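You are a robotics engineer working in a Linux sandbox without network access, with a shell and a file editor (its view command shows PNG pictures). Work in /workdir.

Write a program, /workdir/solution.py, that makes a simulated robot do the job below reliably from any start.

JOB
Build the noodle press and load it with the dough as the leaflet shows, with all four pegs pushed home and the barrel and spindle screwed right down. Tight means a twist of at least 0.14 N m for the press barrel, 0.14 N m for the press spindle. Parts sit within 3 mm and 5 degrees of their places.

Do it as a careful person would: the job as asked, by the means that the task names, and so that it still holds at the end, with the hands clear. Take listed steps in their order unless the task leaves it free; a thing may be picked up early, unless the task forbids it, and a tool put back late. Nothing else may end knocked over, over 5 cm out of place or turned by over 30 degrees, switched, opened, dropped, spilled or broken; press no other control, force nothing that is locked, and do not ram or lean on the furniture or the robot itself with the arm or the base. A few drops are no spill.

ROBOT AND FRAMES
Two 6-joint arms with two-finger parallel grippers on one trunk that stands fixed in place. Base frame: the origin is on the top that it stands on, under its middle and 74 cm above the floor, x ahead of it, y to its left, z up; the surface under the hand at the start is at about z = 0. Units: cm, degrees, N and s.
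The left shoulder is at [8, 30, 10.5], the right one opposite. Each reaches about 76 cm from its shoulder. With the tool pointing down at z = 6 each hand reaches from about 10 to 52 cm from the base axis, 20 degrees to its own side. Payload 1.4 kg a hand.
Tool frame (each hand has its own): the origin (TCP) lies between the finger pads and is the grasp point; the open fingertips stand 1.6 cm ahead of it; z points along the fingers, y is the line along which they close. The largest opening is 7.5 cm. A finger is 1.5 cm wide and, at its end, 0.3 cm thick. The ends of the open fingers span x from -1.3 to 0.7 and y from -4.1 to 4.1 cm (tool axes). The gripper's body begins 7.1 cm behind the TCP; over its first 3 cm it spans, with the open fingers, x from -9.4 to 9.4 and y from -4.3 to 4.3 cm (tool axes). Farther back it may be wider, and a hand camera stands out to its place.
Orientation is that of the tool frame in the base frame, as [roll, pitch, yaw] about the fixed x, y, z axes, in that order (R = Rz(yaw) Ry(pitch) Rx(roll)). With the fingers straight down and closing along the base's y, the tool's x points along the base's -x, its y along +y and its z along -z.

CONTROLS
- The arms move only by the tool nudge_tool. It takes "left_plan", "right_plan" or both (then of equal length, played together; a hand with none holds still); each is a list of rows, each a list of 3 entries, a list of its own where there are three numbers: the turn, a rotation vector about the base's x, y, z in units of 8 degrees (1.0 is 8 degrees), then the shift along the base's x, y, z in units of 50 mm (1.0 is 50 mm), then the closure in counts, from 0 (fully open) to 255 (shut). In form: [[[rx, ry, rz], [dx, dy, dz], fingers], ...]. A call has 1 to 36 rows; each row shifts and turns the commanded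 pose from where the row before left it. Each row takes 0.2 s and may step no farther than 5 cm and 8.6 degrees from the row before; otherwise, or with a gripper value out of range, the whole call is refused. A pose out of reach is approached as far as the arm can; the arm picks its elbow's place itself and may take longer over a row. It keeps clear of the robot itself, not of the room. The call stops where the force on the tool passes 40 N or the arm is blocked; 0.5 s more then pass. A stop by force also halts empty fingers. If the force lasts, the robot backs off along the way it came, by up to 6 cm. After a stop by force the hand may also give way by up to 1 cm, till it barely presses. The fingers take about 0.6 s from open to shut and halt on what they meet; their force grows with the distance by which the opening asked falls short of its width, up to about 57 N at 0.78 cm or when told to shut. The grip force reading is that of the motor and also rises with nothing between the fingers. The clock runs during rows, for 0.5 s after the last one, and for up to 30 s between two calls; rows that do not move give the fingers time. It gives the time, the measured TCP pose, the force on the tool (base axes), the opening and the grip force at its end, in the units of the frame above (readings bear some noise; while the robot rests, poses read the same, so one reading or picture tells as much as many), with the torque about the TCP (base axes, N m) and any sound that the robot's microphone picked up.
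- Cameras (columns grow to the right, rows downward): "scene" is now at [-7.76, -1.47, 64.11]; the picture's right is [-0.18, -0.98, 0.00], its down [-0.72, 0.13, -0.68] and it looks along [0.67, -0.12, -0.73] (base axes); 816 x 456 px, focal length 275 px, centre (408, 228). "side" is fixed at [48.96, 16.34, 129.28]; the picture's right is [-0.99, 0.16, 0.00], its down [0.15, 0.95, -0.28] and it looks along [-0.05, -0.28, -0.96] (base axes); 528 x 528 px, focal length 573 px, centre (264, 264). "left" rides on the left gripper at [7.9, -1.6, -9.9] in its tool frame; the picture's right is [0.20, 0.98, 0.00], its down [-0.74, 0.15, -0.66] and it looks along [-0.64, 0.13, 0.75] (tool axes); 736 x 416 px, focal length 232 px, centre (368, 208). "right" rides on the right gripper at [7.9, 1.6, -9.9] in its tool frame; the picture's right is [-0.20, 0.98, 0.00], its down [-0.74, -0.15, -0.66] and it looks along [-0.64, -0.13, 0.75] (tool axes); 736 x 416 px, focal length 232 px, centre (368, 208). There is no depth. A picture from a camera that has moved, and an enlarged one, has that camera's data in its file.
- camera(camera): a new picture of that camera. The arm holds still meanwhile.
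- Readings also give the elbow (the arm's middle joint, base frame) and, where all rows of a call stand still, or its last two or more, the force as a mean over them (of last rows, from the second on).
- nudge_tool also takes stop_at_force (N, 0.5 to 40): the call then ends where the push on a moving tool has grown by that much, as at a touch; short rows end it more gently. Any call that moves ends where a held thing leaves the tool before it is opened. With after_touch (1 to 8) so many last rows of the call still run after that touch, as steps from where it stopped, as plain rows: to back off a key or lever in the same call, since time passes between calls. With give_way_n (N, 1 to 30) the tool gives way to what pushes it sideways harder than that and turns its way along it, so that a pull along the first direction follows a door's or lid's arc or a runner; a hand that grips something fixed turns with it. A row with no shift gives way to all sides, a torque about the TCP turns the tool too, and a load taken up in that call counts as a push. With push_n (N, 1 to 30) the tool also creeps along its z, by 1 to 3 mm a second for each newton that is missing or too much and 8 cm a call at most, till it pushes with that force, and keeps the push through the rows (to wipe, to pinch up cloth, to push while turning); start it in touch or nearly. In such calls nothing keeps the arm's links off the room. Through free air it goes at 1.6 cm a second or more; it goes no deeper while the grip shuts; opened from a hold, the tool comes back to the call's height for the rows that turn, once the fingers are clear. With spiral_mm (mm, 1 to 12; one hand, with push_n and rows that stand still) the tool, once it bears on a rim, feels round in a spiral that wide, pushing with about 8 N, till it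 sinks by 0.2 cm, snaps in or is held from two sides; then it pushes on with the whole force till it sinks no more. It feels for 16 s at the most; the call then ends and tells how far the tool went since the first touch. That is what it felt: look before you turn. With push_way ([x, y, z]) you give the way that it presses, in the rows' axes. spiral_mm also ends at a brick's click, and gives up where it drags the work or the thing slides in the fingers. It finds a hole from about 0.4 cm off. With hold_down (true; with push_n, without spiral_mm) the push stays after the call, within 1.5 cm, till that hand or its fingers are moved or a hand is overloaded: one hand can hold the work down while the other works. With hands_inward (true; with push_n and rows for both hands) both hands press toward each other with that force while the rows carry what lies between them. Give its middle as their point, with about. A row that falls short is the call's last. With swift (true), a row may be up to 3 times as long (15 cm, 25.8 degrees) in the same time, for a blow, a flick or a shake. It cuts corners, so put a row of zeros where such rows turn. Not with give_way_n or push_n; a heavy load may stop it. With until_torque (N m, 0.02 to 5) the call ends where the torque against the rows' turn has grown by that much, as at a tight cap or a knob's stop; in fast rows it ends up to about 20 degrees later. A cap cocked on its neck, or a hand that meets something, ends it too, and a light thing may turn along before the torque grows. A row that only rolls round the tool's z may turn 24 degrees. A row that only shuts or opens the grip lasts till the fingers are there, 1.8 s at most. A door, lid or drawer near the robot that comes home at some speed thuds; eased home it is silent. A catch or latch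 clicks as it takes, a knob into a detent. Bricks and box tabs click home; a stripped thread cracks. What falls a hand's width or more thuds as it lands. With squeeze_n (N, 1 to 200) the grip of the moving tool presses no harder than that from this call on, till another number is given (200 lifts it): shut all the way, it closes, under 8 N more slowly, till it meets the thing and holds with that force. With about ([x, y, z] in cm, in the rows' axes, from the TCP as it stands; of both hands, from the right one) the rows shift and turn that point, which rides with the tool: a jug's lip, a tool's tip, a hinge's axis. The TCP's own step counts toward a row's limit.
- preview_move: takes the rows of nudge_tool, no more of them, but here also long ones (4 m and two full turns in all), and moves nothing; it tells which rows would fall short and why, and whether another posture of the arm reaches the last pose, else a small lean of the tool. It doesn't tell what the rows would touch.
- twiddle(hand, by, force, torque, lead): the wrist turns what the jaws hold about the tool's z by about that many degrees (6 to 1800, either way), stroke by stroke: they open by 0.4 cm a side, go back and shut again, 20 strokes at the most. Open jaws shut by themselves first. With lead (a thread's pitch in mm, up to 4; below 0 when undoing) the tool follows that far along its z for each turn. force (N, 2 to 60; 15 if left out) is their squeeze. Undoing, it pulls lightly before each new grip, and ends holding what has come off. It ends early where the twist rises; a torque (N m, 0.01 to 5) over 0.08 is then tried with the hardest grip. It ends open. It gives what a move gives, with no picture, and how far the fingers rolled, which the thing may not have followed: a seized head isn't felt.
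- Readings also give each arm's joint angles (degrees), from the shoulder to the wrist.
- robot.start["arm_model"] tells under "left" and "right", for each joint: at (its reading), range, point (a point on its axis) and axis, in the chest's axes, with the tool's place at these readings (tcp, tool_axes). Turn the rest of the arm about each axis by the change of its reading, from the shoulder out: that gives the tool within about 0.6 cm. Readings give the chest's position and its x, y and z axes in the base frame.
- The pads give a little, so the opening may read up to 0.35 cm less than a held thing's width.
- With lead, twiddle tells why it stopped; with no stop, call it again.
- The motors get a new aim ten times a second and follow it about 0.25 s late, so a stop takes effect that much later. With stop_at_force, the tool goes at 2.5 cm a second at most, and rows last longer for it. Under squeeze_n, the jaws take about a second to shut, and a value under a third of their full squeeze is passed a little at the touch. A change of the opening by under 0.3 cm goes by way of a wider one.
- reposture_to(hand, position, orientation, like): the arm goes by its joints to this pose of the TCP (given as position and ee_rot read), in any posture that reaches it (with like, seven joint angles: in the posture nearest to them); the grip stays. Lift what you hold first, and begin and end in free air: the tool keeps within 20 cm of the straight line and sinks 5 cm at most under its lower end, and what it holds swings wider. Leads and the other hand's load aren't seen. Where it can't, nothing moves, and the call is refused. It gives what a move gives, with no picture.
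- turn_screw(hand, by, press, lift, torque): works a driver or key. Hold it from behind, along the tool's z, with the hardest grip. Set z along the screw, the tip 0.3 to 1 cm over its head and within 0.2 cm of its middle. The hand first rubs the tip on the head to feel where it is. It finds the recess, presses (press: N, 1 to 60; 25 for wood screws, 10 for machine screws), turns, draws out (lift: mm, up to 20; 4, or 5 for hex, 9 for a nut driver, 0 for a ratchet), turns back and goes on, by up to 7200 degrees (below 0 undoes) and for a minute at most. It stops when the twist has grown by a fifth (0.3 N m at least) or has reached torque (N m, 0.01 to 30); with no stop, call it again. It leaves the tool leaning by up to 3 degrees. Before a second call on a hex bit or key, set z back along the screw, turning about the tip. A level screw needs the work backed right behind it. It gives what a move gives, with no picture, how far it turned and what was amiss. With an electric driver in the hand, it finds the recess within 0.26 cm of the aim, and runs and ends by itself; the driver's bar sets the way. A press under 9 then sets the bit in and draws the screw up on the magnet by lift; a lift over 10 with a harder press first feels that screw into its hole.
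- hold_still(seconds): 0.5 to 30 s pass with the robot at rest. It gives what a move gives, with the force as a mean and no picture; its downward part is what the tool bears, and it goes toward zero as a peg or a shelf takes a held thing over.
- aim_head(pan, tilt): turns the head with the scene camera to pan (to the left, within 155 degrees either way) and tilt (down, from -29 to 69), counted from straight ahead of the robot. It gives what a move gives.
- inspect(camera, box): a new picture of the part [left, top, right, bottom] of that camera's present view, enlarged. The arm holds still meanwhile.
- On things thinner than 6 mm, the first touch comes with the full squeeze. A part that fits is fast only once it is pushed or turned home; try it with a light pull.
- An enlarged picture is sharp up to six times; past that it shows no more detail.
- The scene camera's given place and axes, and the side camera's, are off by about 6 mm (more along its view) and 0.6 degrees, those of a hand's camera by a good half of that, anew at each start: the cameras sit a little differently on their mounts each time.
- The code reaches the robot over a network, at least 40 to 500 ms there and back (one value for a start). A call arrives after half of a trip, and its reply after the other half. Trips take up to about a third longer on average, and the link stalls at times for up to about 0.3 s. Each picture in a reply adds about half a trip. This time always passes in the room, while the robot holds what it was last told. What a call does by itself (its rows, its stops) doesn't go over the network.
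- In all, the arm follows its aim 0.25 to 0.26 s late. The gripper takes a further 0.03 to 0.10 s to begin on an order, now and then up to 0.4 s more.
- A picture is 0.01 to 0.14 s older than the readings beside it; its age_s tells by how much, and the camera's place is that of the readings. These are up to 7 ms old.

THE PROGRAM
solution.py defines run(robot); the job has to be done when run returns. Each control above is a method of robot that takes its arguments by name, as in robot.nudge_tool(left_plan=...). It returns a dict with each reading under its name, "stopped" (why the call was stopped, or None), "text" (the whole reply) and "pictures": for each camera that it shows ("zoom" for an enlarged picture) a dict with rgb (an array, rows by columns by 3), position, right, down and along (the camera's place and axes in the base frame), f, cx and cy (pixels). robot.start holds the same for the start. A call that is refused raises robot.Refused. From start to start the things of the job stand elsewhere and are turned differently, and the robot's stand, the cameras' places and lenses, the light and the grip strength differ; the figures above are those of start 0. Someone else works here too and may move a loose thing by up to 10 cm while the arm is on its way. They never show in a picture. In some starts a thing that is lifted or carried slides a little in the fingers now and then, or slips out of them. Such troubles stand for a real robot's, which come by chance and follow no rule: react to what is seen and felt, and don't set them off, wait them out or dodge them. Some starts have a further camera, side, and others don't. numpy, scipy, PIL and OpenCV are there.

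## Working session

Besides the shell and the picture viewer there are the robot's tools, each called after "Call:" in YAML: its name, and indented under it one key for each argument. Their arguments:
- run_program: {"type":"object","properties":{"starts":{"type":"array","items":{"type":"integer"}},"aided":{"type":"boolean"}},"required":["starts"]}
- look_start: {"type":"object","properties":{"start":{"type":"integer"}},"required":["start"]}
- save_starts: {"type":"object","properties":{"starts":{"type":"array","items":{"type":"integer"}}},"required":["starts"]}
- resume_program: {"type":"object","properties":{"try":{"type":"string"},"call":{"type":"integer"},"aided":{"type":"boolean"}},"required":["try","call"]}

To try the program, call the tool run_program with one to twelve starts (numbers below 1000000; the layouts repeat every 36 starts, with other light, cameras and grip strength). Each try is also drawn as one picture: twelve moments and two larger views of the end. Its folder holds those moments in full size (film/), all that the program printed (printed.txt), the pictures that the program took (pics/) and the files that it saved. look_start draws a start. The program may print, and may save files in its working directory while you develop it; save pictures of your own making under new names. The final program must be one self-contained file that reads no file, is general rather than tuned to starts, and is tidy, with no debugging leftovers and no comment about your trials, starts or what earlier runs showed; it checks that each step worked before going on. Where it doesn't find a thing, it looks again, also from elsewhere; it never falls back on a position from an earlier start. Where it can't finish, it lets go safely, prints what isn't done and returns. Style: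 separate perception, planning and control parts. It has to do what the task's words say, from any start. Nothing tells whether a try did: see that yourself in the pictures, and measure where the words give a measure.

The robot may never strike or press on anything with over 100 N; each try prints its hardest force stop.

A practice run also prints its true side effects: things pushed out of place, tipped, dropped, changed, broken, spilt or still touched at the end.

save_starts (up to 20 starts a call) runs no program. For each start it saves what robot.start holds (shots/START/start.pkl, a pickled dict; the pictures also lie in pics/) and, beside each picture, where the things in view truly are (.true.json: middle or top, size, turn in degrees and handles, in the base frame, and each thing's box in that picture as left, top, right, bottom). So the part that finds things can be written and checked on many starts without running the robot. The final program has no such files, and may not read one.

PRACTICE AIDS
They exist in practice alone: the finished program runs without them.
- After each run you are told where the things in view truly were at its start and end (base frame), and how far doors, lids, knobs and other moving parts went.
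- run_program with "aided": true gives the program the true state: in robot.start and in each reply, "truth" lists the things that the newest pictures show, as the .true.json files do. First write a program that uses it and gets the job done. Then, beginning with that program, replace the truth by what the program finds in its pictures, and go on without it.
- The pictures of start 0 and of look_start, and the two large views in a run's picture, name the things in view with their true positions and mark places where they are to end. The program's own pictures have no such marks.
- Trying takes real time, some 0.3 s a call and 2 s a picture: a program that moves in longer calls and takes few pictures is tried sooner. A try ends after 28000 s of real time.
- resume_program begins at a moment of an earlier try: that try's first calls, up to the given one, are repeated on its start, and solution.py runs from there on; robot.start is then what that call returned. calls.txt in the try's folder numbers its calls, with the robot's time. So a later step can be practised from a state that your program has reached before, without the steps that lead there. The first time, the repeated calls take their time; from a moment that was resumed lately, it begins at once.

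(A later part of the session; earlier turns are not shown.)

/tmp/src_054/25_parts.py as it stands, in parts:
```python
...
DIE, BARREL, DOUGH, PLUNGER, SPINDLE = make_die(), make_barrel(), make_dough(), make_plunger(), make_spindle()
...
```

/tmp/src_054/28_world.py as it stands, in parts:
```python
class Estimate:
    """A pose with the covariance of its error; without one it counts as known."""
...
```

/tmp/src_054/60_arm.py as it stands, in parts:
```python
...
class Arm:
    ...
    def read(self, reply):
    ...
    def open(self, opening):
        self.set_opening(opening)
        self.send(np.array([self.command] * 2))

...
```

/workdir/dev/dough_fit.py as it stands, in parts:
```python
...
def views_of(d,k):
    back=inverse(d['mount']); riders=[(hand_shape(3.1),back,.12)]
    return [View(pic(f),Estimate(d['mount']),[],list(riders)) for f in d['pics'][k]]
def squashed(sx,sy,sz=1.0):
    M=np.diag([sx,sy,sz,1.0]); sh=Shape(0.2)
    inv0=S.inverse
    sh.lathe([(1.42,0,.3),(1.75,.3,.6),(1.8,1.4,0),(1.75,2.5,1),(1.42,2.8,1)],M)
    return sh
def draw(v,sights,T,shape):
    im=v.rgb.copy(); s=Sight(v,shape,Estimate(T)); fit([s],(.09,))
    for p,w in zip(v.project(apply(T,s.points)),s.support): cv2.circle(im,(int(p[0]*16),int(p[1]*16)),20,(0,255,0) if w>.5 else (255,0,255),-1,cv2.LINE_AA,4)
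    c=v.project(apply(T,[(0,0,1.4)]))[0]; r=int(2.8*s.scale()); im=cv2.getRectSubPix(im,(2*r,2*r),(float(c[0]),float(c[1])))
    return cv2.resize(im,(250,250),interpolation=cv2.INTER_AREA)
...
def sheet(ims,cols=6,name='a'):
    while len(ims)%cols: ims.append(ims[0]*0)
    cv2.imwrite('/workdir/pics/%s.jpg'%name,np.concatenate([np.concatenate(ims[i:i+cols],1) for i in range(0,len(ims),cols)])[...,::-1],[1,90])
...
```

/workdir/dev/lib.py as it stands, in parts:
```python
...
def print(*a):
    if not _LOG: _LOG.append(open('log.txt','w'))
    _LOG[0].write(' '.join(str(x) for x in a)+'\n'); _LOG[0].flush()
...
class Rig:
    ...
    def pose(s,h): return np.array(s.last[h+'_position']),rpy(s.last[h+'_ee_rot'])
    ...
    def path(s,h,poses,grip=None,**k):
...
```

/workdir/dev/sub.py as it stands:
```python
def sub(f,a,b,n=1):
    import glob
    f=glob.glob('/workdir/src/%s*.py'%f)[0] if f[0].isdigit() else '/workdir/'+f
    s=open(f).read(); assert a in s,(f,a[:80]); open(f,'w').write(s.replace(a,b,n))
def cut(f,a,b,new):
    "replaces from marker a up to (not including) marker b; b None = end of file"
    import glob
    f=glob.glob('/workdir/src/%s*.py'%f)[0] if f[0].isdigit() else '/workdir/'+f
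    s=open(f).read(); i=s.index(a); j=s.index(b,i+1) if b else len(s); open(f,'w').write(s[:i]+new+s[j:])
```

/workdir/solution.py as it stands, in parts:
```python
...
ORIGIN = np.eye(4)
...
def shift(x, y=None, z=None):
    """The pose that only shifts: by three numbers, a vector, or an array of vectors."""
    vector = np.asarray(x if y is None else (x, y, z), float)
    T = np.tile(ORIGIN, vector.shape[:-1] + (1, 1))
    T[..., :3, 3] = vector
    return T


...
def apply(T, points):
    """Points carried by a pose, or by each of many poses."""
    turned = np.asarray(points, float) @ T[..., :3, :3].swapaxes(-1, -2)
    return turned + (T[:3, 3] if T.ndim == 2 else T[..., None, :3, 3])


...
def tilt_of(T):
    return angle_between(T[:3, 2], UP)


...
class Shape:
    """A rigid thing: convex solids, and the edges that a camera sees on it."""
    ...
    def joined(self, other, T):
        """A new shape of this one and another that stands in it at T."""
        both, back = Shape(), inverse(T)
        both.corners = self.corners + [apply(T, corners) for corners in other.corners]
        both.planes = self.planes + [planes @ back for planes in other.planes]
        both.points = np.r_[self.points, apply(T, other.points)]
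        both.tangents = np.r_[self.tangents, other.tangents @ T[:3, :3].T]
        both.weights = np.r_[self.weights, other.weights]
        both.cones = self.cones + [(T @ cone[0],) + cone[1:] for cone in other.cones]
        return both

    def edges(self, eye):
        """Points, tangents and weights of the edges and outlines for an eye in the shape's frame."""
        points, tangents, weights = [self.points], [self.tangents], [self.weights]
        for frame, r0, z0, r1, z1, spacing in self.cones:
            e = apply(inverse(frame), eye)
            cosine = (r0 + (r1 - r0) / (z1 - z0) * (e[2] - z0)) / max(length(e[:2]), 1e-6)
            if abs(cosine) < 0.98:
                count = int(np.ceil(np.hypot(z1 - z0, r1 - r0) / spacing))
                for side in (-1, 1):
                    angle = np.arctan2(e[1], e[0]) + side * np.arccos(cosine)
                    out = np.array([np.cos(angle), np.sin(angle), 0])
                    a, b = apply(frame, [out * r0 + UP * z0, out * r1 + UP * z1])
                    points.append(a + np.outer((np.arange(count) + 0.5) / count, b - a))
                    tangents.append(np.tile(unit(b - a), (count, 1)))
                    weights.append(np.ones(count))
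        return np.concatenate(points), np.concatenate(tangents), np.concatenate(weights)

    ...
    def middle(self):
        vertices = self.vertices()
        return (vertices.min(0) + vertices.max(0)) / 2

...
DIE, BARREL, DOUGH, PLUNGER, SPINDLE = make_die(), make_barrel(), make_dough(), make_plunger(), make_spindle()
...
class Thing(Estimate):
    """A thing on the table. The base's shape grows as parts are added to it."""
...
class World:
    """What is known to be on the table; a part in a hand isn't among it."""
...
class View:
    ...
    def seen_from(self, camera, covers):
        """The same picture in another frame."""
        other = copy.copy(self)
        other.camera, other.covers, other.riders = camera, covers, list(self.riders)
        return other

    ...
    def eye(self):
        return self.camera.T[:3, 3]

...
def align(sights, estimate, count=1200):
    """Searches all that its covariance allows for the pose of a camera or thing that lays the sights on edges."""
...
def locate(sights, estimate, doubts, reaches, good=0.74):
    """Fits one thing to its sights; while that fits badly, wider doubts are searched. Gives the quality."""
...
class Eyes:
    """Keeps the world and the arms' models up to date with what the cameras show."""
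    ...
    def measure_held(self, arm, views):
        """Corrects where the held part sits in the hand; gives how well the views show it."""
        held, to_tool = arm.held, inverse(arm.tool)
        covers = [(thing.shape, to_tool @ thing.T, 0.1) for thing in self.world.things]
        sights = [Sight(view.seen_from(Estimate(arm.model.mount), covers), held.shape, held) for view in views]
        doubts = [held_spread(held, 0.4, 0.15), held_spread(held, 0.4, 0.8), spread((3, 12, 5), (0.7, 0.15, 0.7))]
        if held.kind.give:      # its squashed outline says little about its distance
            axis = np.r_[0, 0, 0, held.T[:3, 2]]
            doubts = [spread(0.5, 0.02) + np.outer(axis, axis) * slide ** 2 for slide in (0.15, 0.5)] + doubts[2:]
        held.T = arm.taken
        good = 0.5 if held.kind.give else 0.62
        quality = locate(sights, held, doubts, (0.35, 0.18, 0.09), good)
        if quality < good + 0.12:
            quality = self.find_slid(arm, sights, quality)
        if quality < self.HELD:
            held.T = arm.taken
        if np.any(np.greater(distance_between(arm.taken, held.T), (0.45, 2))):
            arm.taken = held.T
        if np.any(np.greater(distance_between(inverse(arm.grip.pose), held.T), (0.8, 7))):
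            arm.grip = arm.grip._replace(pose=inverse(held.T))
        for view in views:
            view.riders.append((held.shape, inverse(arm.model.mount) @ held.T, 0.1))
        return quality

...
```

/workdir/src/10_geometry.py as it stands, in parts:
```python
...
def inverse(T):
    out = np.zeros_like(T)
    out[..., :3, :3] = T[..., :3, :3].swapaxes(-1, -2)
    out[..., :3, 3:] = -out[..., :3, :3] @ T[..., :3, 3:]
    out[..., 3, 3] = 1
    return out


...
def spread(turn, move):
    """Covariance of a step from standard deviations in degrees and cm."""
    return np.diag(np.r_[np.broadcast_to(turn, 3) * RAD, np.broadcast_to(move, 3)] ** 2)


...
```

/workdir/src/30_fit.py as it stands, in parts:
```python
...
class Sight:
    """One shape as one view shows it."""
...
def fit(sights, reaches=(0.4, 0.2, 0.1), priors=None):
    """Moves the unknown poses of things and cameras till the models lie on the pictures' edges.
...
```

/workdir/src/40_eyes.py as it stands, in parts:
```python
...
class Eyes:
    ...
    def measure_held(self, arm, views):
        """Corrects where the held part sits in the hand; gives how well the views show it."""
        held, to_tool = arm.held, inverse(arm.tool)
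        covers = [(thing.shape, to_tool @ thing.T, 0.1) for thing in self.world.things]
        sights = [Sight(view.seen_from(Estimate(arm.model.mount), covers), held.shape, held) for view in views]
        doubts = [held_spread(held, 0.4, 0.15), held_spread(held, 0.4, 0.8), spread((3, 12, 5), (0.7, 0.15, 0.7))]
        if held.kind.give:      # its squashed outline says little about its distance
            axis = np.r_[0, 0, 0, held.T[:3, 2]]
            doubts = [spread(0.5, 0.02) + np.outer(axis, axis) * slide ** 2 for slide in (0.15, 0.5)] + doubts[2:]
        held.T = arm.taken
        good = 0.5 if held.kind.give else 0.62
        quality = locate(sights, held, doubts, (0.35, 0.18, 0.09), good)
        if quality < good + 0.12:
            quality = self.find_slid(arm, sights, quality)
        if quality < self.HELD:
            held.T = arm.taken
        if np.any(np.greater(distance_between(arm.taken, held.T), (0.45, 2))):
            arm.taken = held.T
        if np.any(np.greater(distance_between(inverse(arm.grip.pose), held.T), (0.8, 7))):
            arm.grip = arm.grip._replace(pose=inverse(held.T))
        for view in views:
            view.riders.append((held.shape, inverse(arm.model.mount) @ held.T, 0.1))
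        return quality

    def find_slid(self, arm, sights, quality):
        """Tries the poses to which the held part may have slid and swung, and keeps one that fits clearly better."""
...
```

View /workdir/pics/a.jpg

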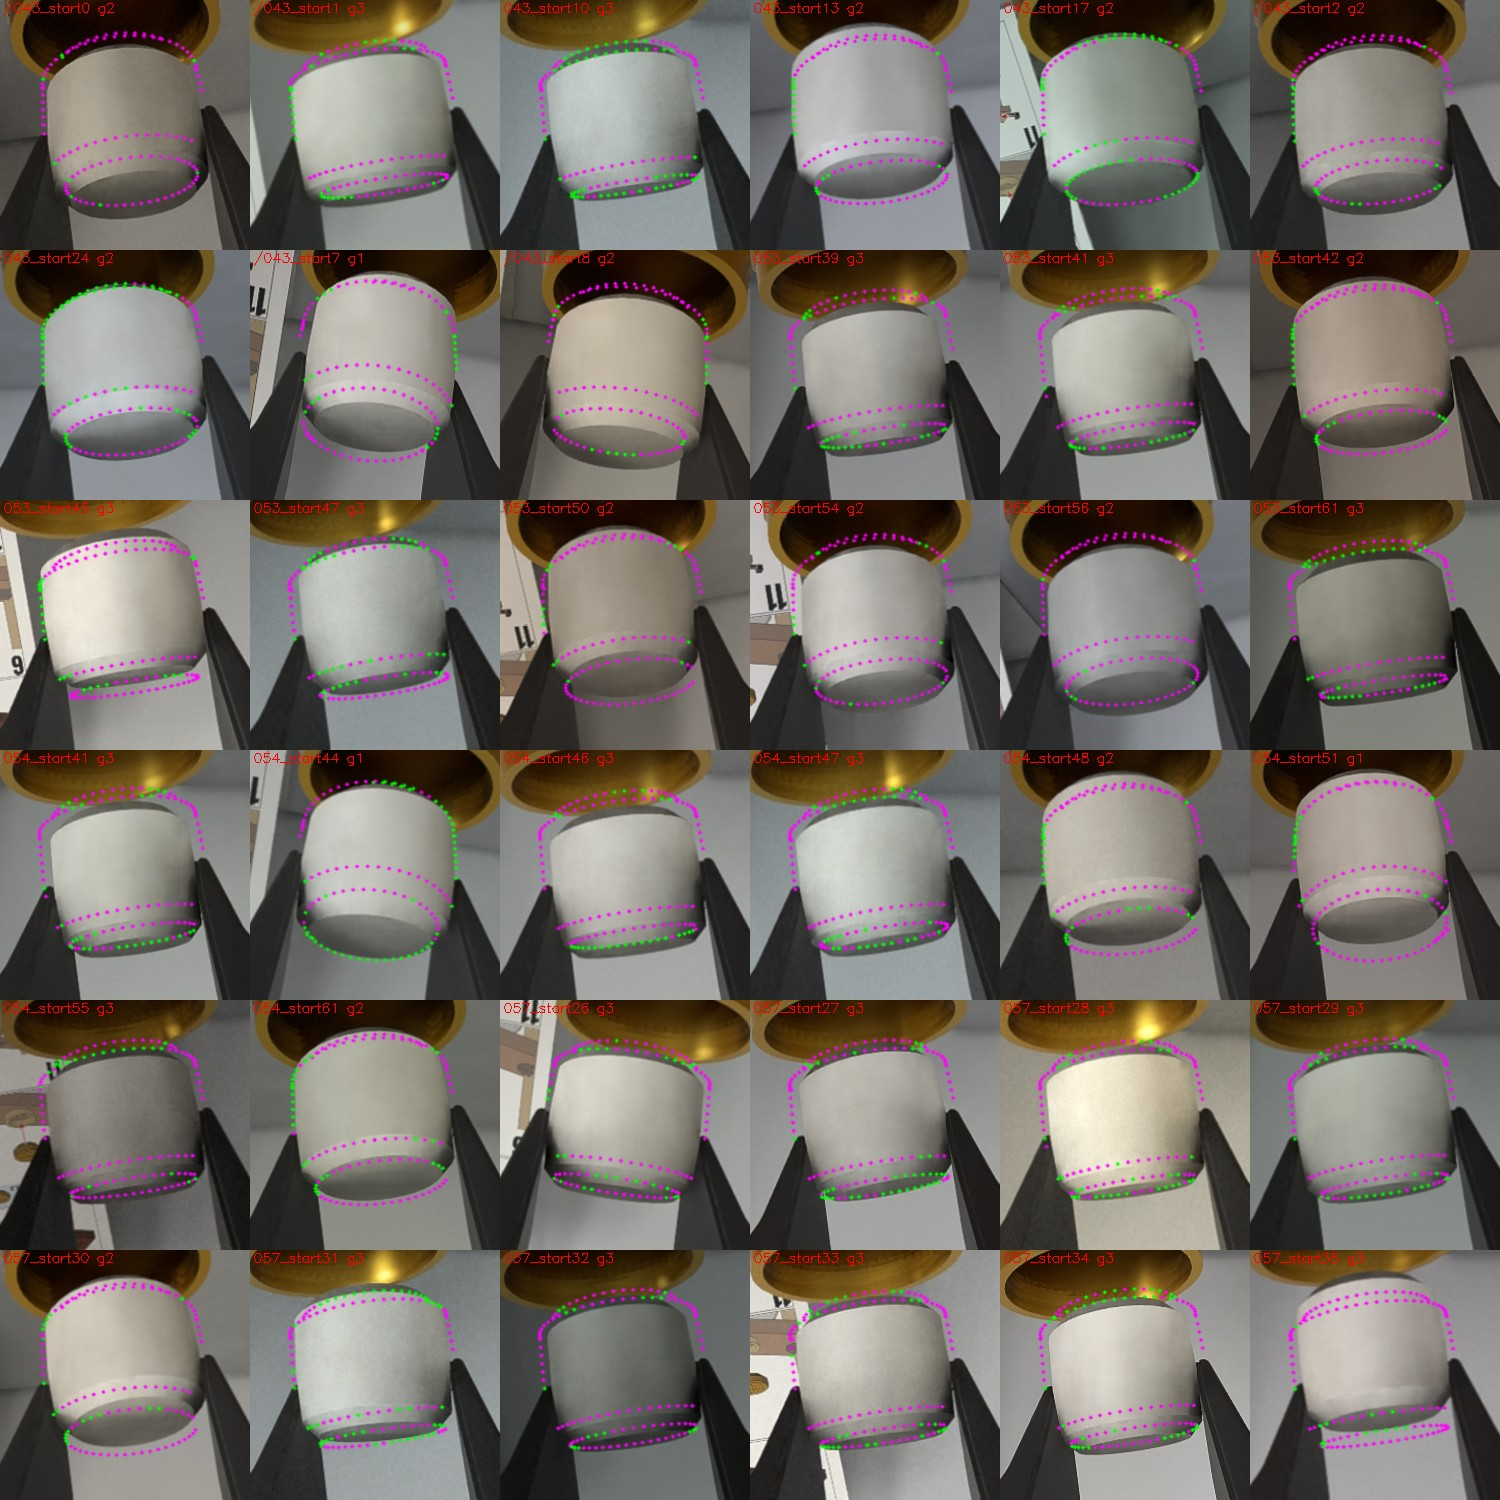

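```bash
cd /workdir && sed -n 20,75p src/10_geometry.py && cat > dev/dough_fit2.py <<'E'
exec(open('/workdir/dev/dough_fit.py').read().split("if __name__")[0])
import re
S.inverse0=S.inverse
def inv(T): return np.linalg.inv(T)
S.inverse=inv
def opening(d):
    f=d['run']+'/log.txt'
    if not os.path.exists(f): return None
    return float(re.findall(r'shut \w+ \(1, [\d.]+\) ([\d.]+)',open(f).read())[-1])
SYS=(.82,.85,.88,.91,.94,.97,1.0); shapes={(sx,sy):squashed(sx,sy) for sy in SYS for sx in(1.0,1.04)}
for d in D:
    vs=views_of(d,0); T0=inverse(DOUGH.grips[d['grip']].pose); axis=np.r_[0,0,0,T0[:3,2]]; res=[]
    for k,sh in shapes.items():
        e=Estimate(T0,spread(.5,(.02,.15,.02))+np.outer(axis,axis)*.3**2); q=fit([Sight(v,sh,e) for v in vs],(.35,.18,.09))[-1]; res.append((q,k,e.T))
    q,k,T=max(res,key=lambda r:r[0]); loc=(inverse(T0)@T)[:3,3]
    print(d['run'][-11:],opening(d),k,'%.2f'%q,' '.join('%.2f'%r[0] for r in res if r[1][0]==1),np.round(loc,2))
E
time python dev/dough_fit2.py
```

```text
RAD = np.pi / 180
UP = np.array([0.0, 0.0, 1.0])
ORIGIN = np.eye(4)


def _turn_about(axis, degrees):
    i, j = (axis + 1) % 3, (axis + 2) % 3
    angle = np.asarray(degrees, float) * RAD
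    T = np.zeros(angle.shape + (4, 4))
    T[..., axis, axis] = T[..., 3, 3] = 1
    T[..., i, i] = T[..., j, j] = np.cos(angle)
    T[..., j, i] = np.sin(angle)
    T[..., i, j] = -T[..., j, i]
    return T


def rot_x(degrees):
    return _turn_about(0, degrees)


def rot_y(degrees):
    return _turn_about(1, degrees)


def rot_z(degrees):
    return _turn_about(2, degrees)


def shift(x, y=None, z=None):
    """The pose that only shifts: by three numbers, a vector, or an array of vectors."""
    vector = np.asarray(x if y is None else (x, y, z), float)
    T = np.tile(ORIGIN, vector.shape[:-1] + (1, 1))
    T[..., :3, 3] = vector
    return T


def inverse(T):
    out = np.zeros_like(T)
    out[..., :3, :3] = T[..., :3, :3].swapaxes(-1, -2)
    out[..., :3, 3:] = -out[..., :3, :3] @ T[..., :3, 3:]
    out[..., 3, 3] = 1
    return out


def apply(T, points):
    """Points carried by a pose, or by each of many poses."""
    turned = np.asarray(points, float) @ T[..., :3, :3].swapaxes(-1, -2)
    return turned + (T[:3, 3] if T.ndim == 2 else T[..., None, :3, 3])


def unit(v):
    v = np.asarray(v, float)
    return v / np.maximum(np.linalg.norm(v, axis=-1, keepdims=True), 1e-9)


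def length(v):Traceback (most recent call last):
  File "/workdir/dev/dough_fit2.py", line 16, in <module>
    print(d['run'][-11:],opening(d),k,'%.2f'%q,' '.join('%.2f'%r[0] for r in res if r[1][0]==1),np.round(loc,2))
                         ~~~~~~~^^^
  File "/workdir/dev/dough_fit2.py", line 9, in opening
    return float(re.findall(r'shut \w+ \(1, [\d.]+\) ([\d.]+)',open(f).read())[-1])
                 ~~~~~~~~~~~~~~~~~~~~~~~~~~~~~~~~~~~~~~~~~~~~~~~~~~~~~~~~~~~~~^^^^
IndexError: list index out of range

real	0m0.939s
user	0m0.866s
sys	0m0.067s
```

```bash
cd /workdir && grep -h "shut .*(1," runs/054_start41/log.txt runs/043_start0/log.txt; sed -i 's/return float(re.findall.*/return float(re.findall(r"shut \\w+ \\(1, .*?\\) ([\\d.]+) ",open(f).read())[-1])/' dev/dough_fit2.py; time python dev/dough_fit2.py
```

```text
#587 t1266    shut right (1, 2.85) 3.12 1.70
#428 t852    shut right (1,) 3.35 1.10Traceback (most recent call last):
  File "/workdir/dev/dough_fit2.py", line 16, in <module>
    print(d['run'][-11:],opening(d),k,'%.2f'%q,' '.join('%.2f'%r[0] for r in res if r[1][0]==1),np.round(loc,2))
                         ~~~~~~~^^^
  File "/workdir/dev/dough_fit2.py", line 9, in opening
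    return float(re.findall(r"shut \w+ \(1, .*?\) ([\d.]+) ",open(f).read())[-1])
                 ~~~~~~~~~~~~~~~~~~~~~~~~~~~~~~~~~~~~~~~~~~~~~~~~~~~~~~~~~~~^^^^
IndexError: list index out of range

real	0m0.894s
user	0m0.846s
sys	0m0.048s
```

```bash
cd /workdir && sed -i 's/(1, \.\*?/(1,.*?/' dev/dough_fit2.py; time python dev/dough_fit2.py
```

```text
/043_start0 3.35 (1.04, 0.94) 0.82 0.58 0.62 0.65 0.73 0.81 0.77 0.72 [-0.02 -0.01  0.33]
/043_start1 3.31 (1.0, 0.97) 0.67 0.53 0.53 0.55 0.61 0.60 0.67 0.63 [ 0.01 -0.07  0.22]
043_start10 3.12 (1.04, 0.91) 0.79 0.62 0.67 0.75 0.77 0.70 0.65 0.62 [-0.02 -0.02  0.09]
043_start13 3.28 (1.04, 0.97) 0.71 0.48 0.48 0.50 0.53 0.56 0.63 0.56 [-0.07 -0.06 -0.15]
043_start17 3.24 (1.04, 0.97) 0.74 0.34 0.51 0.55 0.54 0.68 0.68 0.67 [-0.04 -0.11  0.04]
/043_start2 3.24 (1.04, 0.94) 0.81 0.56 0.61 0.65 0.72 0.78 0.72 0.67 [-0.03 -0.06  0.25]
043_start24 3.31 (1.04, 0.97) 0.84 0.53 0.51 0.58 0.69 0.79 0.80 0.70 [-0.03 -0.02  0.1 ]
/043_start7 3.03 (1.04, 0.94) 0.67 0.51 0.53 0.55 0.57 0.66 0.62 0.55 [ 0.    0.11 -0.24]
/043_start8 3.34 (1.04, 0.97) 0.78 0.42 0.46 0.56 0.63 0.71 0.73 0.64 [-0.04  0.02  0.34]
053_start39 3.1 (1.0, 0.88) 0.84 0.77 0.83 0.84 0.76 0.71 0.67 0.66 [0.01 0.01 0.23]
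053_start41 3.12 (1.0, 0.88) 0.83 0.76 0.82 0.83 0.74 0.70 0.67 0.65 [0.02 0.02 0.22]
053_start42 3.33 (1.04, 0.97) 0.81 0.57 0.59 0.64 0.66 0.79 0.79 0.69 [-0.   -0.04 -0.16]
053_start45 3.36 (1.04, 0.97) 0.83 0.62 0.63 0.67 0.68 0.77 0.80 0.70 [-0.02 -0.   -0.22]
053_start47 3.1 (1.04, 0.88) 0.81 0.69 0.75 0.80 0.73 0.68 0.66 0.65 [ 0.01 -0.01 -0.07]
053_start50 3.08 (1.04, 0.88) 0.78 0.54 0.64 0.77 0.76 0.63 0.63 0.60 [-0.03 -0.03 -0.18]
053_start54 3.2 (1.0, 0.91) 0.79 0.62 0.66 0.76 0.79 0.69 0.65 0.63 [0.02 0.01 0.23]
053_start56 3.3 (1.04, 0.94) 0.82 0.54 0.61 0.65 0.74 0.81 0.76 0.68 [-0.    0.    0.27]
053_start61 3.36 (1.0, 0.94) 0.84 0.64 0.72 0.74 0.80 0.84 0.76 0.72 [0.  0.  0.2]
054_start41 3.12 (1.0, 0.88) 0.83 0.75 0.81 0.83 0.75 0.70 0.66 0.66 [0.01 0.01 0.23]
054_start44 3.24 (1.0, 0.97) 0.64 0.41 0.46 0.52 0.55 0.58 0.64 0.59 [ 0.02  0.06 -0.  ]
054_start46 3.27 (1.0, 0.91) 0.84 0.69 0.76 0.81 0.84 0.78 0.73 0.71 [0.01 0.04 0.28]
054_start47 3.31 (1.04, 0.91) 0.81 0.63 0.72 0.77 0.81 0.81 0.74 0.72 [-0.01 -0.03  0.2 ]
054_start48 3.25 (1.04, 0.94) 0.78 0.56 0.57 0.61 0.67 0.75 0.74 0.65 [-0.06 -0.05 -0.23]
054_start51 3.1 (1.0, 0.94) 0.68 0.45 0.47 0.50 0.62 0.68 0.62 0.54 [ 0.01 -0.08 -0.41]
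054_start55 3.29 (1.04, 0.94) 0.79 0.63 0.65 0.71 0.78 0.79 0.69 0.67 [ 0.01 -0.01  0.16]
054_start61 3.3 (1.04, 0.94) 0.82 0.53 0.54 0.58 0.71 0.81 0.78 0.69 [-0.04 -0.02 -0.1 ]
057_start26 None (1.04, 0.94) 0.84 0.61 0.68 0.72 0.80 0.83 0.76 0.76 [-0.   -0.01  0.14]
057_start27 None (1.0, 0.88) 0.80 0.68 0.80 0.80 0.73 0.68 0.66 0.64 [ 0.01 -0.02  0.06]
057_start28 None (1.04, 0.91) 0.81 0.67 0.73 0.77 0.81 0.77 0.72 0.70 [-0.01 -0.    0.1 ]
057_start29 None (1.04, 0.94) 0.81 0.61 0.62 0.71 0.76 0.81 0.77 0.70 [-0.01 -0.01  0.13]
057_start30 None (1.0, 0.94) 0.83 0.51 0.64 0.66 0.76 0.83 0.75 0.69 [ 0.   -0.04 -0.22]
057_start31 None (1.04, 0.94) 0.82 0.67 0.65 0.70 0.74 0.80 0.72 0.65 [-0.02  0.02 -0.1 ]
057_start32 None (1.04, 0.88) 0.83 0.65 0.71 0.83 0.80 0.72 0.68 0.65 [-0.01 -0.02  0.11]
057_start33 None (1.04, 0.94) 0.85 0.70 0.72 0.78 0.82 0.85 0.78 0.72 [-0.    0.    0.09]
057_start34 None (1.04, 0.88) 0.84 0.71 0.76 0.84 0.80 0.74 0.69 0.67 [-0.02 -0.01  0.19]
057_start35 None (1.0, 0.91) 0.64 0.52 0.55 0.60 0.64 0.55 0.54 0.51 [ 0.01  0.02 -0.33]
real	0m6.999s
user	0m6.922s
sys	0m0.068s
```

```bash
cd /workdir && cp -r src /tmp/src_057 && python - <<'E'
exec(open('/workdir/dev/sub.py').read())
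sub('20',"both, back = Shape(), inverse(T)","both, back = Shape(), np.linalg.inv(T)")
sub('20',"e = apply(inverse(frame), eye)","e = apply(np.linalg.inv(frame), eye)")
sub('20','''    def edges(self, eye):''','''    def squashed(self, axis, share):
        """The shape pressed to a share of its width along an axis through its middle; it swells a little across."""
        swell, press = 1 + (1 - share) / 4, ORIGIN.copy()
        press[:3, :3] = np.diag((swell, swell, 1.0)) @ (np.eye(3) - (1 - share / swell) * np.outer(axis, axis))
        return Shape().joined(self, shift(self.middle()) @ press @ shift(-self.middle()))

    def edges(self, eye):''')
sub('40','''        sights = [Sight(view.seen_from(Estimate(arm.model.mount), covers), held.shape, held) for view in views]
''','''        shape = held.shape
        if held.kind.give:
            shape = shape.squashed(arm.taken[1, :3], min(1.0, (arm.opening + 0.08) / arm.grip.width))
        sights = [Sight(view.seen_from(Estimate(arm.model.mount), covers), shape, held) for view in views]
''')
E
cat src/*.py > solution.py
cat > dev/dough_fit3.py <<'E'
exec(open('/workdir/dev/dough_fit.py').read().split("if __name__")[0])
import re,types
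OP={'057_start26':3.3,'057_start27':3.05,'057_start28':3.2,'057_start29':3.3,'057_start30':3.3,'057_start31':3.3,'057_start32':3.08,'057_start33':3.3,'057_start34':3.1,'057_start35':3.2}
def opening(d):
    f=d['run']+'/log.txt'
    if not os.path.exists(f): return OP[d['run'][-11:]]
    return float(re.findall(r"shut \w+ \(1,.*?\) ([\d.]+) ",open(f).read())[-1])
def grip_of(d):
    vs=views_of(d,0); res=[]
    for gi,g in enumerate(DOUGH.grips):
        T0=inverse(g.pose); sh=DOUGH.shape.squashed(T0[1,:3],(opening(d)+.08)/3.6); axis=np.r_[0,0,0,T0[:3,2]]
        e=Estimate(T0,spread(.5,.1)+np.outer(axis,axis)*.3**2); res.append(fit([Sight(v,sh,e) for v in vs],(.35,.18,.09))[-1])
    return int(np.argmax(res))
eyes=Eyes.__new__(Eyes); eyes.world=World(); ims=[]
for d in D:
    g=DOUGH.grips[grip_of(d)]; T0=inverse(g.pose); out=[]
    for k in range(len(d['pics'])):
        arm=types.SimpleNamespace(held=Thing(DOUGH,T0),taken=T0,grip=g,opening=opening(d),model=types.SimpleNamespace(mount=d['mount']),tool=g.pose)
        vs=views_of(d,k); q=eyes.measure_held(arm,vs); T=inverse(T0)@arm.held.T
        out.append('%.2f(%.2f %.2f %.2f t%.0f)'%(q,*T[:3,3],tilt_of(T)))
        if (k==0 and q<.74) or (d['run'][-11:] in('057_start31',) ):
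            im=draw(views_of(d,k)[1],None,arm.held.T,DOUGH.shape.squashed(T0[1,:3],(opening(d)+.08)/3.6)); cv2.putText(im,d['run'][-11:]+' %d'%k,(3,12),0,.45,(255,0,0)); ims.append(im)
    print(d['run'][-11:],[x is g for x in DOUGH.grips].index(True),' '.join(out))
sheet(ims)
E
time python dev/dough_fit3.py
```

```text
/043_start0 2 0.81(-0.02 -0.01 0.32 t1) 0.56(-0.99 0.22 0.63 t1)
/043_start1 3 0.80(-0.40 -0.02 0.25 t1) 0.64(2.22 -0.28 0.09 t9)
043_start10 3 0.79(-0.04 -0.02 0.09 t1) 0.67(-0.02 -0.01 0.10 t0)
043_start13 2 0.82(-0.48 -0.01 0.02 t0) 0.52(-0.37 0.00 -0.02 t10)
043_start17 2 0.63(-0.07 -0.04 0.05 t1) 0.64(-0.08 -0.05 0.05 t1) 0.65(-0.58 -0.04 0.22 t11)
/043_start2 2 0.79(-0.06 -0.04 0.26 t1) 0.52(-0.02 -0.04 0.22 t1)
043_start24 2 0.80(-0.07 -0.02 0.12 t1) 0.61(-0.02 -0.03 0.12 t1)
/043_start7 2 0.83(-0.49 -0.00 0.18 t0) 0.84(-0.49 -0.00 0.18 t0) 0.66(-0.01 0.02 0.01 t1)
/043_start8 2 0.74(-0.07 0.02 0.35 t1) 0.74(-0.07 0.02 0.35 t1) 0.62(-0.01 0.03 0.36 t0)
053_start39 3 0.83(0.02 0.01 0.24 t0) 0.61(0.01 0.01 0.23 t0)
053_start41 3 0.80(0.04 0.02 0.22 t1) 0.63(0.01 0.01 0.21 t1)
053_start42 2 0.81(-0.04 -0.03 -0.15 t0) 0.52(0.83 -0.15 -0.35 t2)
053_start45 3 0.81(-0.04 -0.00 -0.22 t0) 0.81(-0.05 -0.01 -0.22 t0) 0.64(-0.01 -0.01 -0.21 t0)
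053_start47 3 0.80(0.01 -0.00 -0.07 t1) 0.83(0.01 -0.00 -0.07 t1) 0.71(0.00 -0.00 -0.07 t1)
053_start50 2 0.78(-0.04 -0.03 -0.17 t0) 0.51(-0.66 0.10 0.03 t2)
053_start54 2 0.78(0.03 0.00 0.23 t1) 0.52(-0.55 0.15 0.38 t1)
053_start56 2 0.81(-0.01 0.00 0.27 t0) 0.54(0.77 -0.21 0.12 t7)
053_start61 3 0.82(0.02 0.00 0.20 t0) 0.63(0.01 0.00 0.21 t0)
054_start41 3 0.82(0.02 0.01 0.23 t0) 0.82(0.03 0.00 0.23 t0) 0.66(0.98 -0.13 0.17 t12)
054_start44 2 0.78(-0.05 0.01 0.21 t0) 0.79(-0.05 0.01 0.21 t0) 0.55(-0.75 -0.12 0.42 t1)
054_start46 3 0.81(0.03 0.03 0.28 t0) 0.67(0.01 0.02 0.27 t0)
054_start47 3 0.80(0.00 -0.01 0.19 t0) 0.79(0.01 -0.00 0.19 t0) 0.68(-0.00 -0.01 0.19 t0)
054_start48 2 0.73(-0.08 -0.04 -0.22 t0) 0.58(-0.02 -0.04 -0.21 t0)
054_start51 2 0.81(-0.06 -0.02 -0.15 t0) 0.55(-0.02 -0.02 -0.15 t1)
054_start55 3 0.79(-0.00 -0.01 0.16 t0) 0.64(-0.01 -0.01 0.16 t0)
054_start61 2 0.81(-0.05 -0.02 -0.10 t0) 0.54(0.59 -0.19 -0.29 t1)
057_start26 3 0.83(-0.01 -0.01 0.14 t0) 0.82(-0.01 -0.01 0.14 t0) 0.64(-0.00 -0.01 0.14 t0)
057_start27 3 0.81(0.01 -0.02 0.06 t1) 0.80(0.01 -0.02 0.06 t1) 0.78(0.01 -0.02 0.07 t2) 0.78(0.00 -0.02 0.07 t2) 0.84(-0.01 0.01 -0.37 t1) 0.84(-0.01 0.01 -0.37 t1) 0.69(-0.12 0.02 -0.36 t3) 0.83(-0.01 0.01 -0.37 t2) 0.83(-0.01 0.01 -0.37 t2) 0.81(-0.01 0.00 -0.37 t3)
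057_start28 3 0.81(-0.01 -0.00 0.09 t0) 0.70(-0.00 -0.00 0.10 t0)
057_start29 3 0.81(-0.01 -0.01 0.13 t0) 0.58(-0.69 0.11 0.20 t1)
057_start30 2 0.82(0.01 -0.03 -0.22 t1) 0.55(0.51 -0.14 -0.36 t1)
057_start31 3 0.80(-0.02 0.01 -0.10 t2) 0.80(-0.02 0.01 -0.10 t2) 0.70(-0.01 0.01 -0.10 t2) 0.81(-0.02 0.02 -0.11 t2) 0.80(-0.03 0.02 -0.11 t2) 0.67(-0.00 -0.02 0.08 t1) 0.56(-0.01 -0.01 0.07 t0) 0.81(-0.62 0.09 -0.01 t18) 0.54(0.00 -0.01 0.10 t1)
057_start32 3 0.82(-0.01 -0.02 0.11 t0) 0.83(-0.01 -0.02 0.11 t0) 0.57(-0.00 -0.02 0.16 t1)
057_start33 3 0.85(-0.01 0.00 0.09 t0) 0.71(-0.00 0.00 0.09 t0)
057_start34 3 0.85(-0.02 -0.01 0.18 t0) 0.85(-0.02 -0.01 0.18 t0) 0.53(-0.00 -0.02 0.08 t0)
057_start35 3 0.64(0.01 0.01 -0.32 t1) 0.63(0.01 0.01 -0.33 t0) 0.66(0.01 0.01 -0.22 t4)
real	0m10.575s
user	0m10.435s
sys	0m0.128s
```

View /workdir/pics/a.jpg

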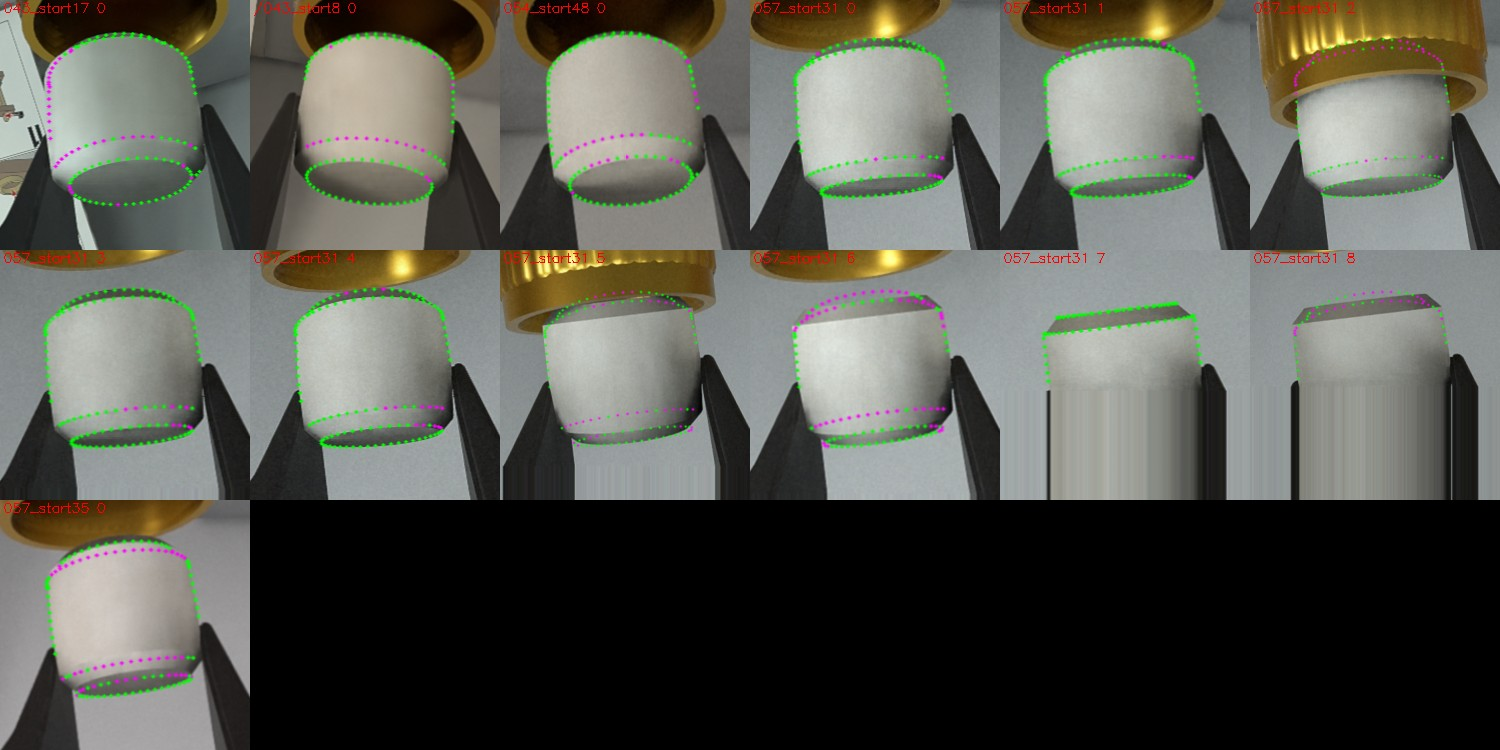

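```bash
cd /workdir && python - <<'E'
exec(open('/workdir/dev/sub.py').read())
cut('40',"        if held.kind.give:      # its squashed outline","        if quality < self.HELD:",'''        held.T = arm.taken
        quality = locate(sights, held, doubts, (0.35, 0.18, 0.09), 0.62)
        if quality < 0.74:
            quality = self.find_slid(arm, sights, quality)
''')
E
cat src/*.py > solution.py; sed -n 148,172p src/40_eyes.py
cat > dev/dough_fit4.py <<'E'
src=open('/workdir/dev/dough_fit3.py').read().split('eyes=Eyes')[0]; exec(src)
eyes=Eyes.__new__(Eyes); eyes.world=World(); ims=[]
if 'noslid' in sys.argv: Eyes.find_slid=lambda s,a,si,q:q
for d in D:
    g=DOUGH.grips[grip_of(d)]; T0=inverse(g.pose); out=[]
    arm=types.SimpleNamespace(held=Thing(DOUGH,T0),taken=T0,grip=g,opening=opening(d),model=types.SimpleNamespace(mount=d['mount']),tool=g.pose)
    for k in range(len(d['pics'])):
        vs=views_of(d,k); eyes.world.things=[]
        if vs[1].f>750:
            b=Estimate(arm.held.T@shift(0,0,.95-6.2),spread(1,.5)); back=inverse(d['mount'])
            ss=[Sight(v,BARREL.shape,b,[(DOUGH.shape,Estimate(arm.held.T))]) for v in vs]; align(ss[:1],b,400); fit(ss)
            eyes.world.things=[Thing(BARREL,g.pose@b.T)]
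        q=eyes.measure_held(arm,vs); T=inverse(T0)@arm.held.T
        out.append('%.2f(%.2f %.2f %.2f t%.0f)%s'%(q,*T[:3,3],tilt_of(T),'*'*len(eyes.world.things)))
    print(d['run'][-11:],[x is g for x in DOUGH.grips].index(True),' '.join(out))
E
time python dev/dough_fit4.py
```

```text
    def measure_held(self, arm, views):
        """Corrects where the held part sits in the hand; gives how well the views show it."""
        held, to_tool = arm.held, inverse(arm.tool)
        covers = [(thing.shape, to_tool @ thing.T, 0.1) for thing in self.world.things]
        shape = held.shape
        if held.kind.give:
            shape = shape.squashed(arm.taken[1, :3], min(1.0, (arm.opening + 0.08) / arm.grip.width))
        sights = [Sight(view.seen_from(Estimate(arm.model.mount), covers), shape, held) for view in views]
        doubts = [held_spread(held, 0.4, 0.15), held_spread(held, 0.4, 0.8), spread((3, 12, 5), (0.7, 0.15, 0.7))]
        held.T = arm.taken
        quality = locate(sights, held, doubts, (0.35, 0.18, 0.09), 0.62)
        if quality < 0.74:
            quality = self.find_slid(arm, sights, quality)
        if quality < self.HELD:
            held.T = arm.taken
        if np.any(np.greater(distance_between(arm.taken, held.T), (0.45, 2))):
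            arm.taken = held.T
        if np.any(np.greater(distance_between(inverse(arm.grip.pose), held.T), (0.8, 7))):
            arm.grip = arm.grip._replace(pose=inverse(held.T))
        for view in views:
            view.riders.append((held.shape, inverse(arm.model.mount) @ held.T, 0.1))
        return quality

    def find_slid(self, arm, sights, quality):
/043_start0 2 0.81(-0.07 -0.01 0.34 t1) 0.80(-0.00 -0.01 0.33 t0)*
/043_start1 3 0.81(-0.40 -0.02 0.25 t1) 0.65(-0.41 -0.06 0.29 t2)*
043_start10 3 0.83(-0.22 -0.00 0.12 t0) 0.81(-0.12 -0.01 0.11 t0)*
043_start13 2 0.83(-0.48 -0.01 0.02 t0) 0.85(-0.58 0.00 0.05 t0)*
043_start17 2 0.77(-0.35 -0.06 0.17 t0) 0.79(-0.36 -0.06 0.17 t0) 0.70(-0.94 -0.00 0.11 t19)*
/043_start2 2 0.83(-0.23 -0.03 0.33 t0) 0.62(0.74 -0.19 0.03 t2)*
043_start24 2 0.86(-0.26 0.00 0.20 t0) 0.86(-0.28 -0.00 0.20 t0)*
/043_start7 2 0.84(-0.49 -0.00 0.18 t0) 0.85(-0.52 -0.01 0.19 t1) 0.86(-0.59 -0.00 0.21 t1)*
/043_start8 2 0.82(-0.27 -0.01 0.43 t0) 0.82(-0.29 -0.01 0.44 t0) 0.79(-0.24 -0.00 0.43 t0)*
053_start39 3 0.84(0.10 0.00 0.22 t0) 0.83(0.08 0.00 0.22 t0)*
053_start41 3 0.85(0.21 0.00 0.19 t0) 0.82(0.14 0.01 0.19 t0)*
053_start42 2 0.83(-0.16 -0.02 -0.10 t0) 0.82(-0.12 -0.02 -0.11 t0)*
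053_start45 3 0.85(-0.20 0.01 -0.19 t0) 0.85(-0.20 0.01 -0.19 t0) 0.83(-0.07 -0.01 -0.21 t0)*
053_start47 3 0.80(0.06 -0.02 -0.08 t1) 0.83(0.05 -0.01 -0.08 t0) 0.82(0.04 -0.02 -0.07 t1)*
053_start50 2 0.80(-0.15 -0.02 -0.12 t0) 0.80(-0.12 -0.03 -0.13 t0)*
053_start54 2 0.79(0.13 -0.00 0.19 t0) 0.78(0.09 0.00 0.20 t0)*
053_start56 2 0.82(-0.05 0.00 0.29 t0) 0.79(0.01 -0.01 0.27 t0)*
053_start61 3 0.83(0.08 -0.01 0.19 t0) 0.83(0.07 0.00 0.20 t0)*
054_start41 3 0.84(0.13 -0.00 0.21 t0) 0.84(0.13 -0.01 0.21 t0) 0.74(0.63 0.05 0.18 t14)*
054_start44 2 0.81(-0.18 -0.00 0.27 t0) 0.83(-0.18 -0.00 0.27 t0) 0.79(-0.07 0.01 0.24 t0)*
054_start46 3 0.84(0.18 0.02 0.26 t0) 0.82(0.11 0.02 0.26 t0)*
054_start47 3 0.80(0.03 -0.02 0.19 t0) 0.80(0.04 -0.02 0.19 t0) 0.82(0.07 -0.02 0.19 t0)*
054_start48 2 0.84(-0.32 -0.02 -0.11 t1) 0.84(-0.26 -0.03 -0.13 t0)*
054_start51 2 0.86(-0.24 -0.00 -0.08 t1) 0.85(-0.12 -0.02 -0.11 t1)*
054_start55 3 0.79(-0.01 -0.01 0.16 t0) 0.76(0.04 -0.02 0.16 t0)*
054_start61 2 0.85(-0.19 -0.00 -0.04 t1) 0.85(-0.08 -0.03 -0.08 t1)*
057_start26 3 0.84(-0.04 -0.01 0.15 t0) 0.83(-0.03 -0.02 0.15 t0) 0.83(0.03 0.00 0.14 t0)*
057_start27 3 0.82(0.06 -0.05 0.05 t2) 0.81(0.04 -0.04 0.06 t2) 0.80(0.04 -0.04 0.06 t2)* 0.81(0.03 -0.05 0.06 t3) 0.83(-0.07 0.02 -0.36 t2) 0.83(-0.06 0.02 -0.36 t2) 0.82(-0.17 0.02 -0.35 t3)* 0.86(-0.11 0.03 -0.35 t3) 0.85(-0.09 0.02 -0.36 t3) 0.85(-0.11 0.02 -0.35 t4)*
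057_start28 3 0.82(-0.05 0.00 0.10 t0) 0.83(0.01 -0.02 0.10 t0)*
057_start29 3 0.82(-0.07 -0.01 0.14 t0) 0.78(-0.08 -0.01 0.14 t0)*
057_start30 2 0.84(0.03 -0.05 -0.23 t2) 0.84(-0.02 -0.05 -0.22 t2)*
057_start31 3 0.84(-0.14 0.05 -0.08 t2) 0.85(-0.14 0.06 -0.08 t3) 0.84(-0.11 0.06 -0.08 t3)* 0.85(-0.14 0.07 -0.08 t3) 0.83(-0.16 0.07 -0.08 t3) 0.68(-0.15 0.04 0.07 t2)* 0.80(-0.66 0.09 0.00 t18) 0.84(-0.63 0.09 -0.01 t18) 0.85(-0.61 0.09 -0.01 t18)*
057_start32 3 0.83(-0.04 -0.02 0.11 t0) 0.83(-0.04 -0.02 0.11 t0) 0.68(-0.19 -0.01 0.16 t0)*
057_start33 3 0.85(-0.04 0.01 0.09 t0) 0.82(0.06 -0.01 0.08 t0)*
057_start34 3 0.85(-0.07 -0.01 0.19 t0) 0.86(-0.07 -0.01 0.19 t0) 0.67(-0.09 -0.01 0.07 t1)*
057_start35 3 0.72(0.11 0.01 -0.39 t3) 0.78(0.10 0.01 -0.39 t3) 0.78(0.17 -0.00 -0.39 t2)*
real	0m11.962s
user	0m11.768s
sys	0m0.173s
```

```bash
cd /workdir && python dev/dough_fit4.py noslid | grep -E "043_start1 |043_start17|043_start2 |054_start41|start27|start31|start32|start34|start35"; cat >> dev/dough_fit4.py <<'E'
E
python - <<'E'
s=open('/workdir/dev/dough_fit4.py').read()
s=s.replace("        out.append(","""        if eyes.world.things and q<.77:
            v=views_of(d,k)[1]; v.covers=[(BARREL.shape,b.T,.1)]; im=draw(v,None,arm.held.T,DOUGH.shape.squashed(T0[1,:3],(opening(d)+.08)/3.6)); cv2.putText(im,d['run'][-11:]+' %d'%k,(3,12),0,.45,(255,0,0)); ims.append(im)
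        out.append(""")+"\nsheet(ims)\n"
open('/workdir/dev/dough_fit4.py','w').write(s)
E
python dev/dough_fit4.py noslid >/dev/null
```

```text
/043_start1 3 0.81(-0.40 -0.02 0.25 t1) 0.65(-0.41 -0.06 0.29 t2)*
043_start17 2 0.77(-0.35 -0.06 0.17 t0) 0.79(-0.36 -0.06 0.17 t0) 0.70(-0.94 -0.00 0.11 t19)*
/043_start2 2 0.83(-0.23 -0.03 0.33 t0) 0.62(0.74 -0.19 0.03 t2)*
054_start41 3 0.84(0.13 -0.00 0.21 t0) 0.84(0.13 -0.01 0.21 t0) 0.74(0.63 0.05 0.18 t14)*
057_start27 3 0.82(0.06 -0.05 0.05 t2) 0.81(0.04 -0.04 0.06 t2) 0.80(0.04 -0.04 0.06 t2)* 0.81(0.03 -0.05 0.06 t3) 0.83(-0.07 0.02 -0.36 t2) 0.83(-0.06 0.02 -0.36 t2) 0.82(-0.17 0.02 -0.35 t3)* 0.86(-0.11 0.03 -0.35 t3) 0.85(-0.09 0.02 -0.36 t3) 0.85(-0.11 0.02 -0.35 t4)*
057_start31 3 0.84(-0.14 0.05 -0.08 t2) 0.85(-0.14 0.06 -0.08 t3) 0.84(-0.11 0.06 -0.08 t3)* 0.85(-0.14 0.07 -0.08 t3) 0.83(-0.16 0.07 -0.08 t3) 0.68(-0.15 0.04 0.07 t2)* 0.80(-0.66 0.09 0.00 t18) 0.84(-0.63 0.09 -0.01 t18) 0.85(-0.61 0.09 -0.01 t18)*
057_start32 3 0.83(-0.04 -0.02 0.11 t0) 0.83(-0.04 -0.02 0.11 t0) 0.68(-0.19 -0.01 0.16 t0)*
057_start34 3 0.85(-0.07 -0.01 0.19 t0) 0.86(-0.07 -0.01 0.19 t0) 0.67(-0.09 -0.01 0.07 t1)*
057_start35 3 0.62(0.06 0.01 -0.33 t0) 0.71(0.04 0.01 -0.39 t2) 0.72(0.09 0.00 -0.39 t1)*
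```

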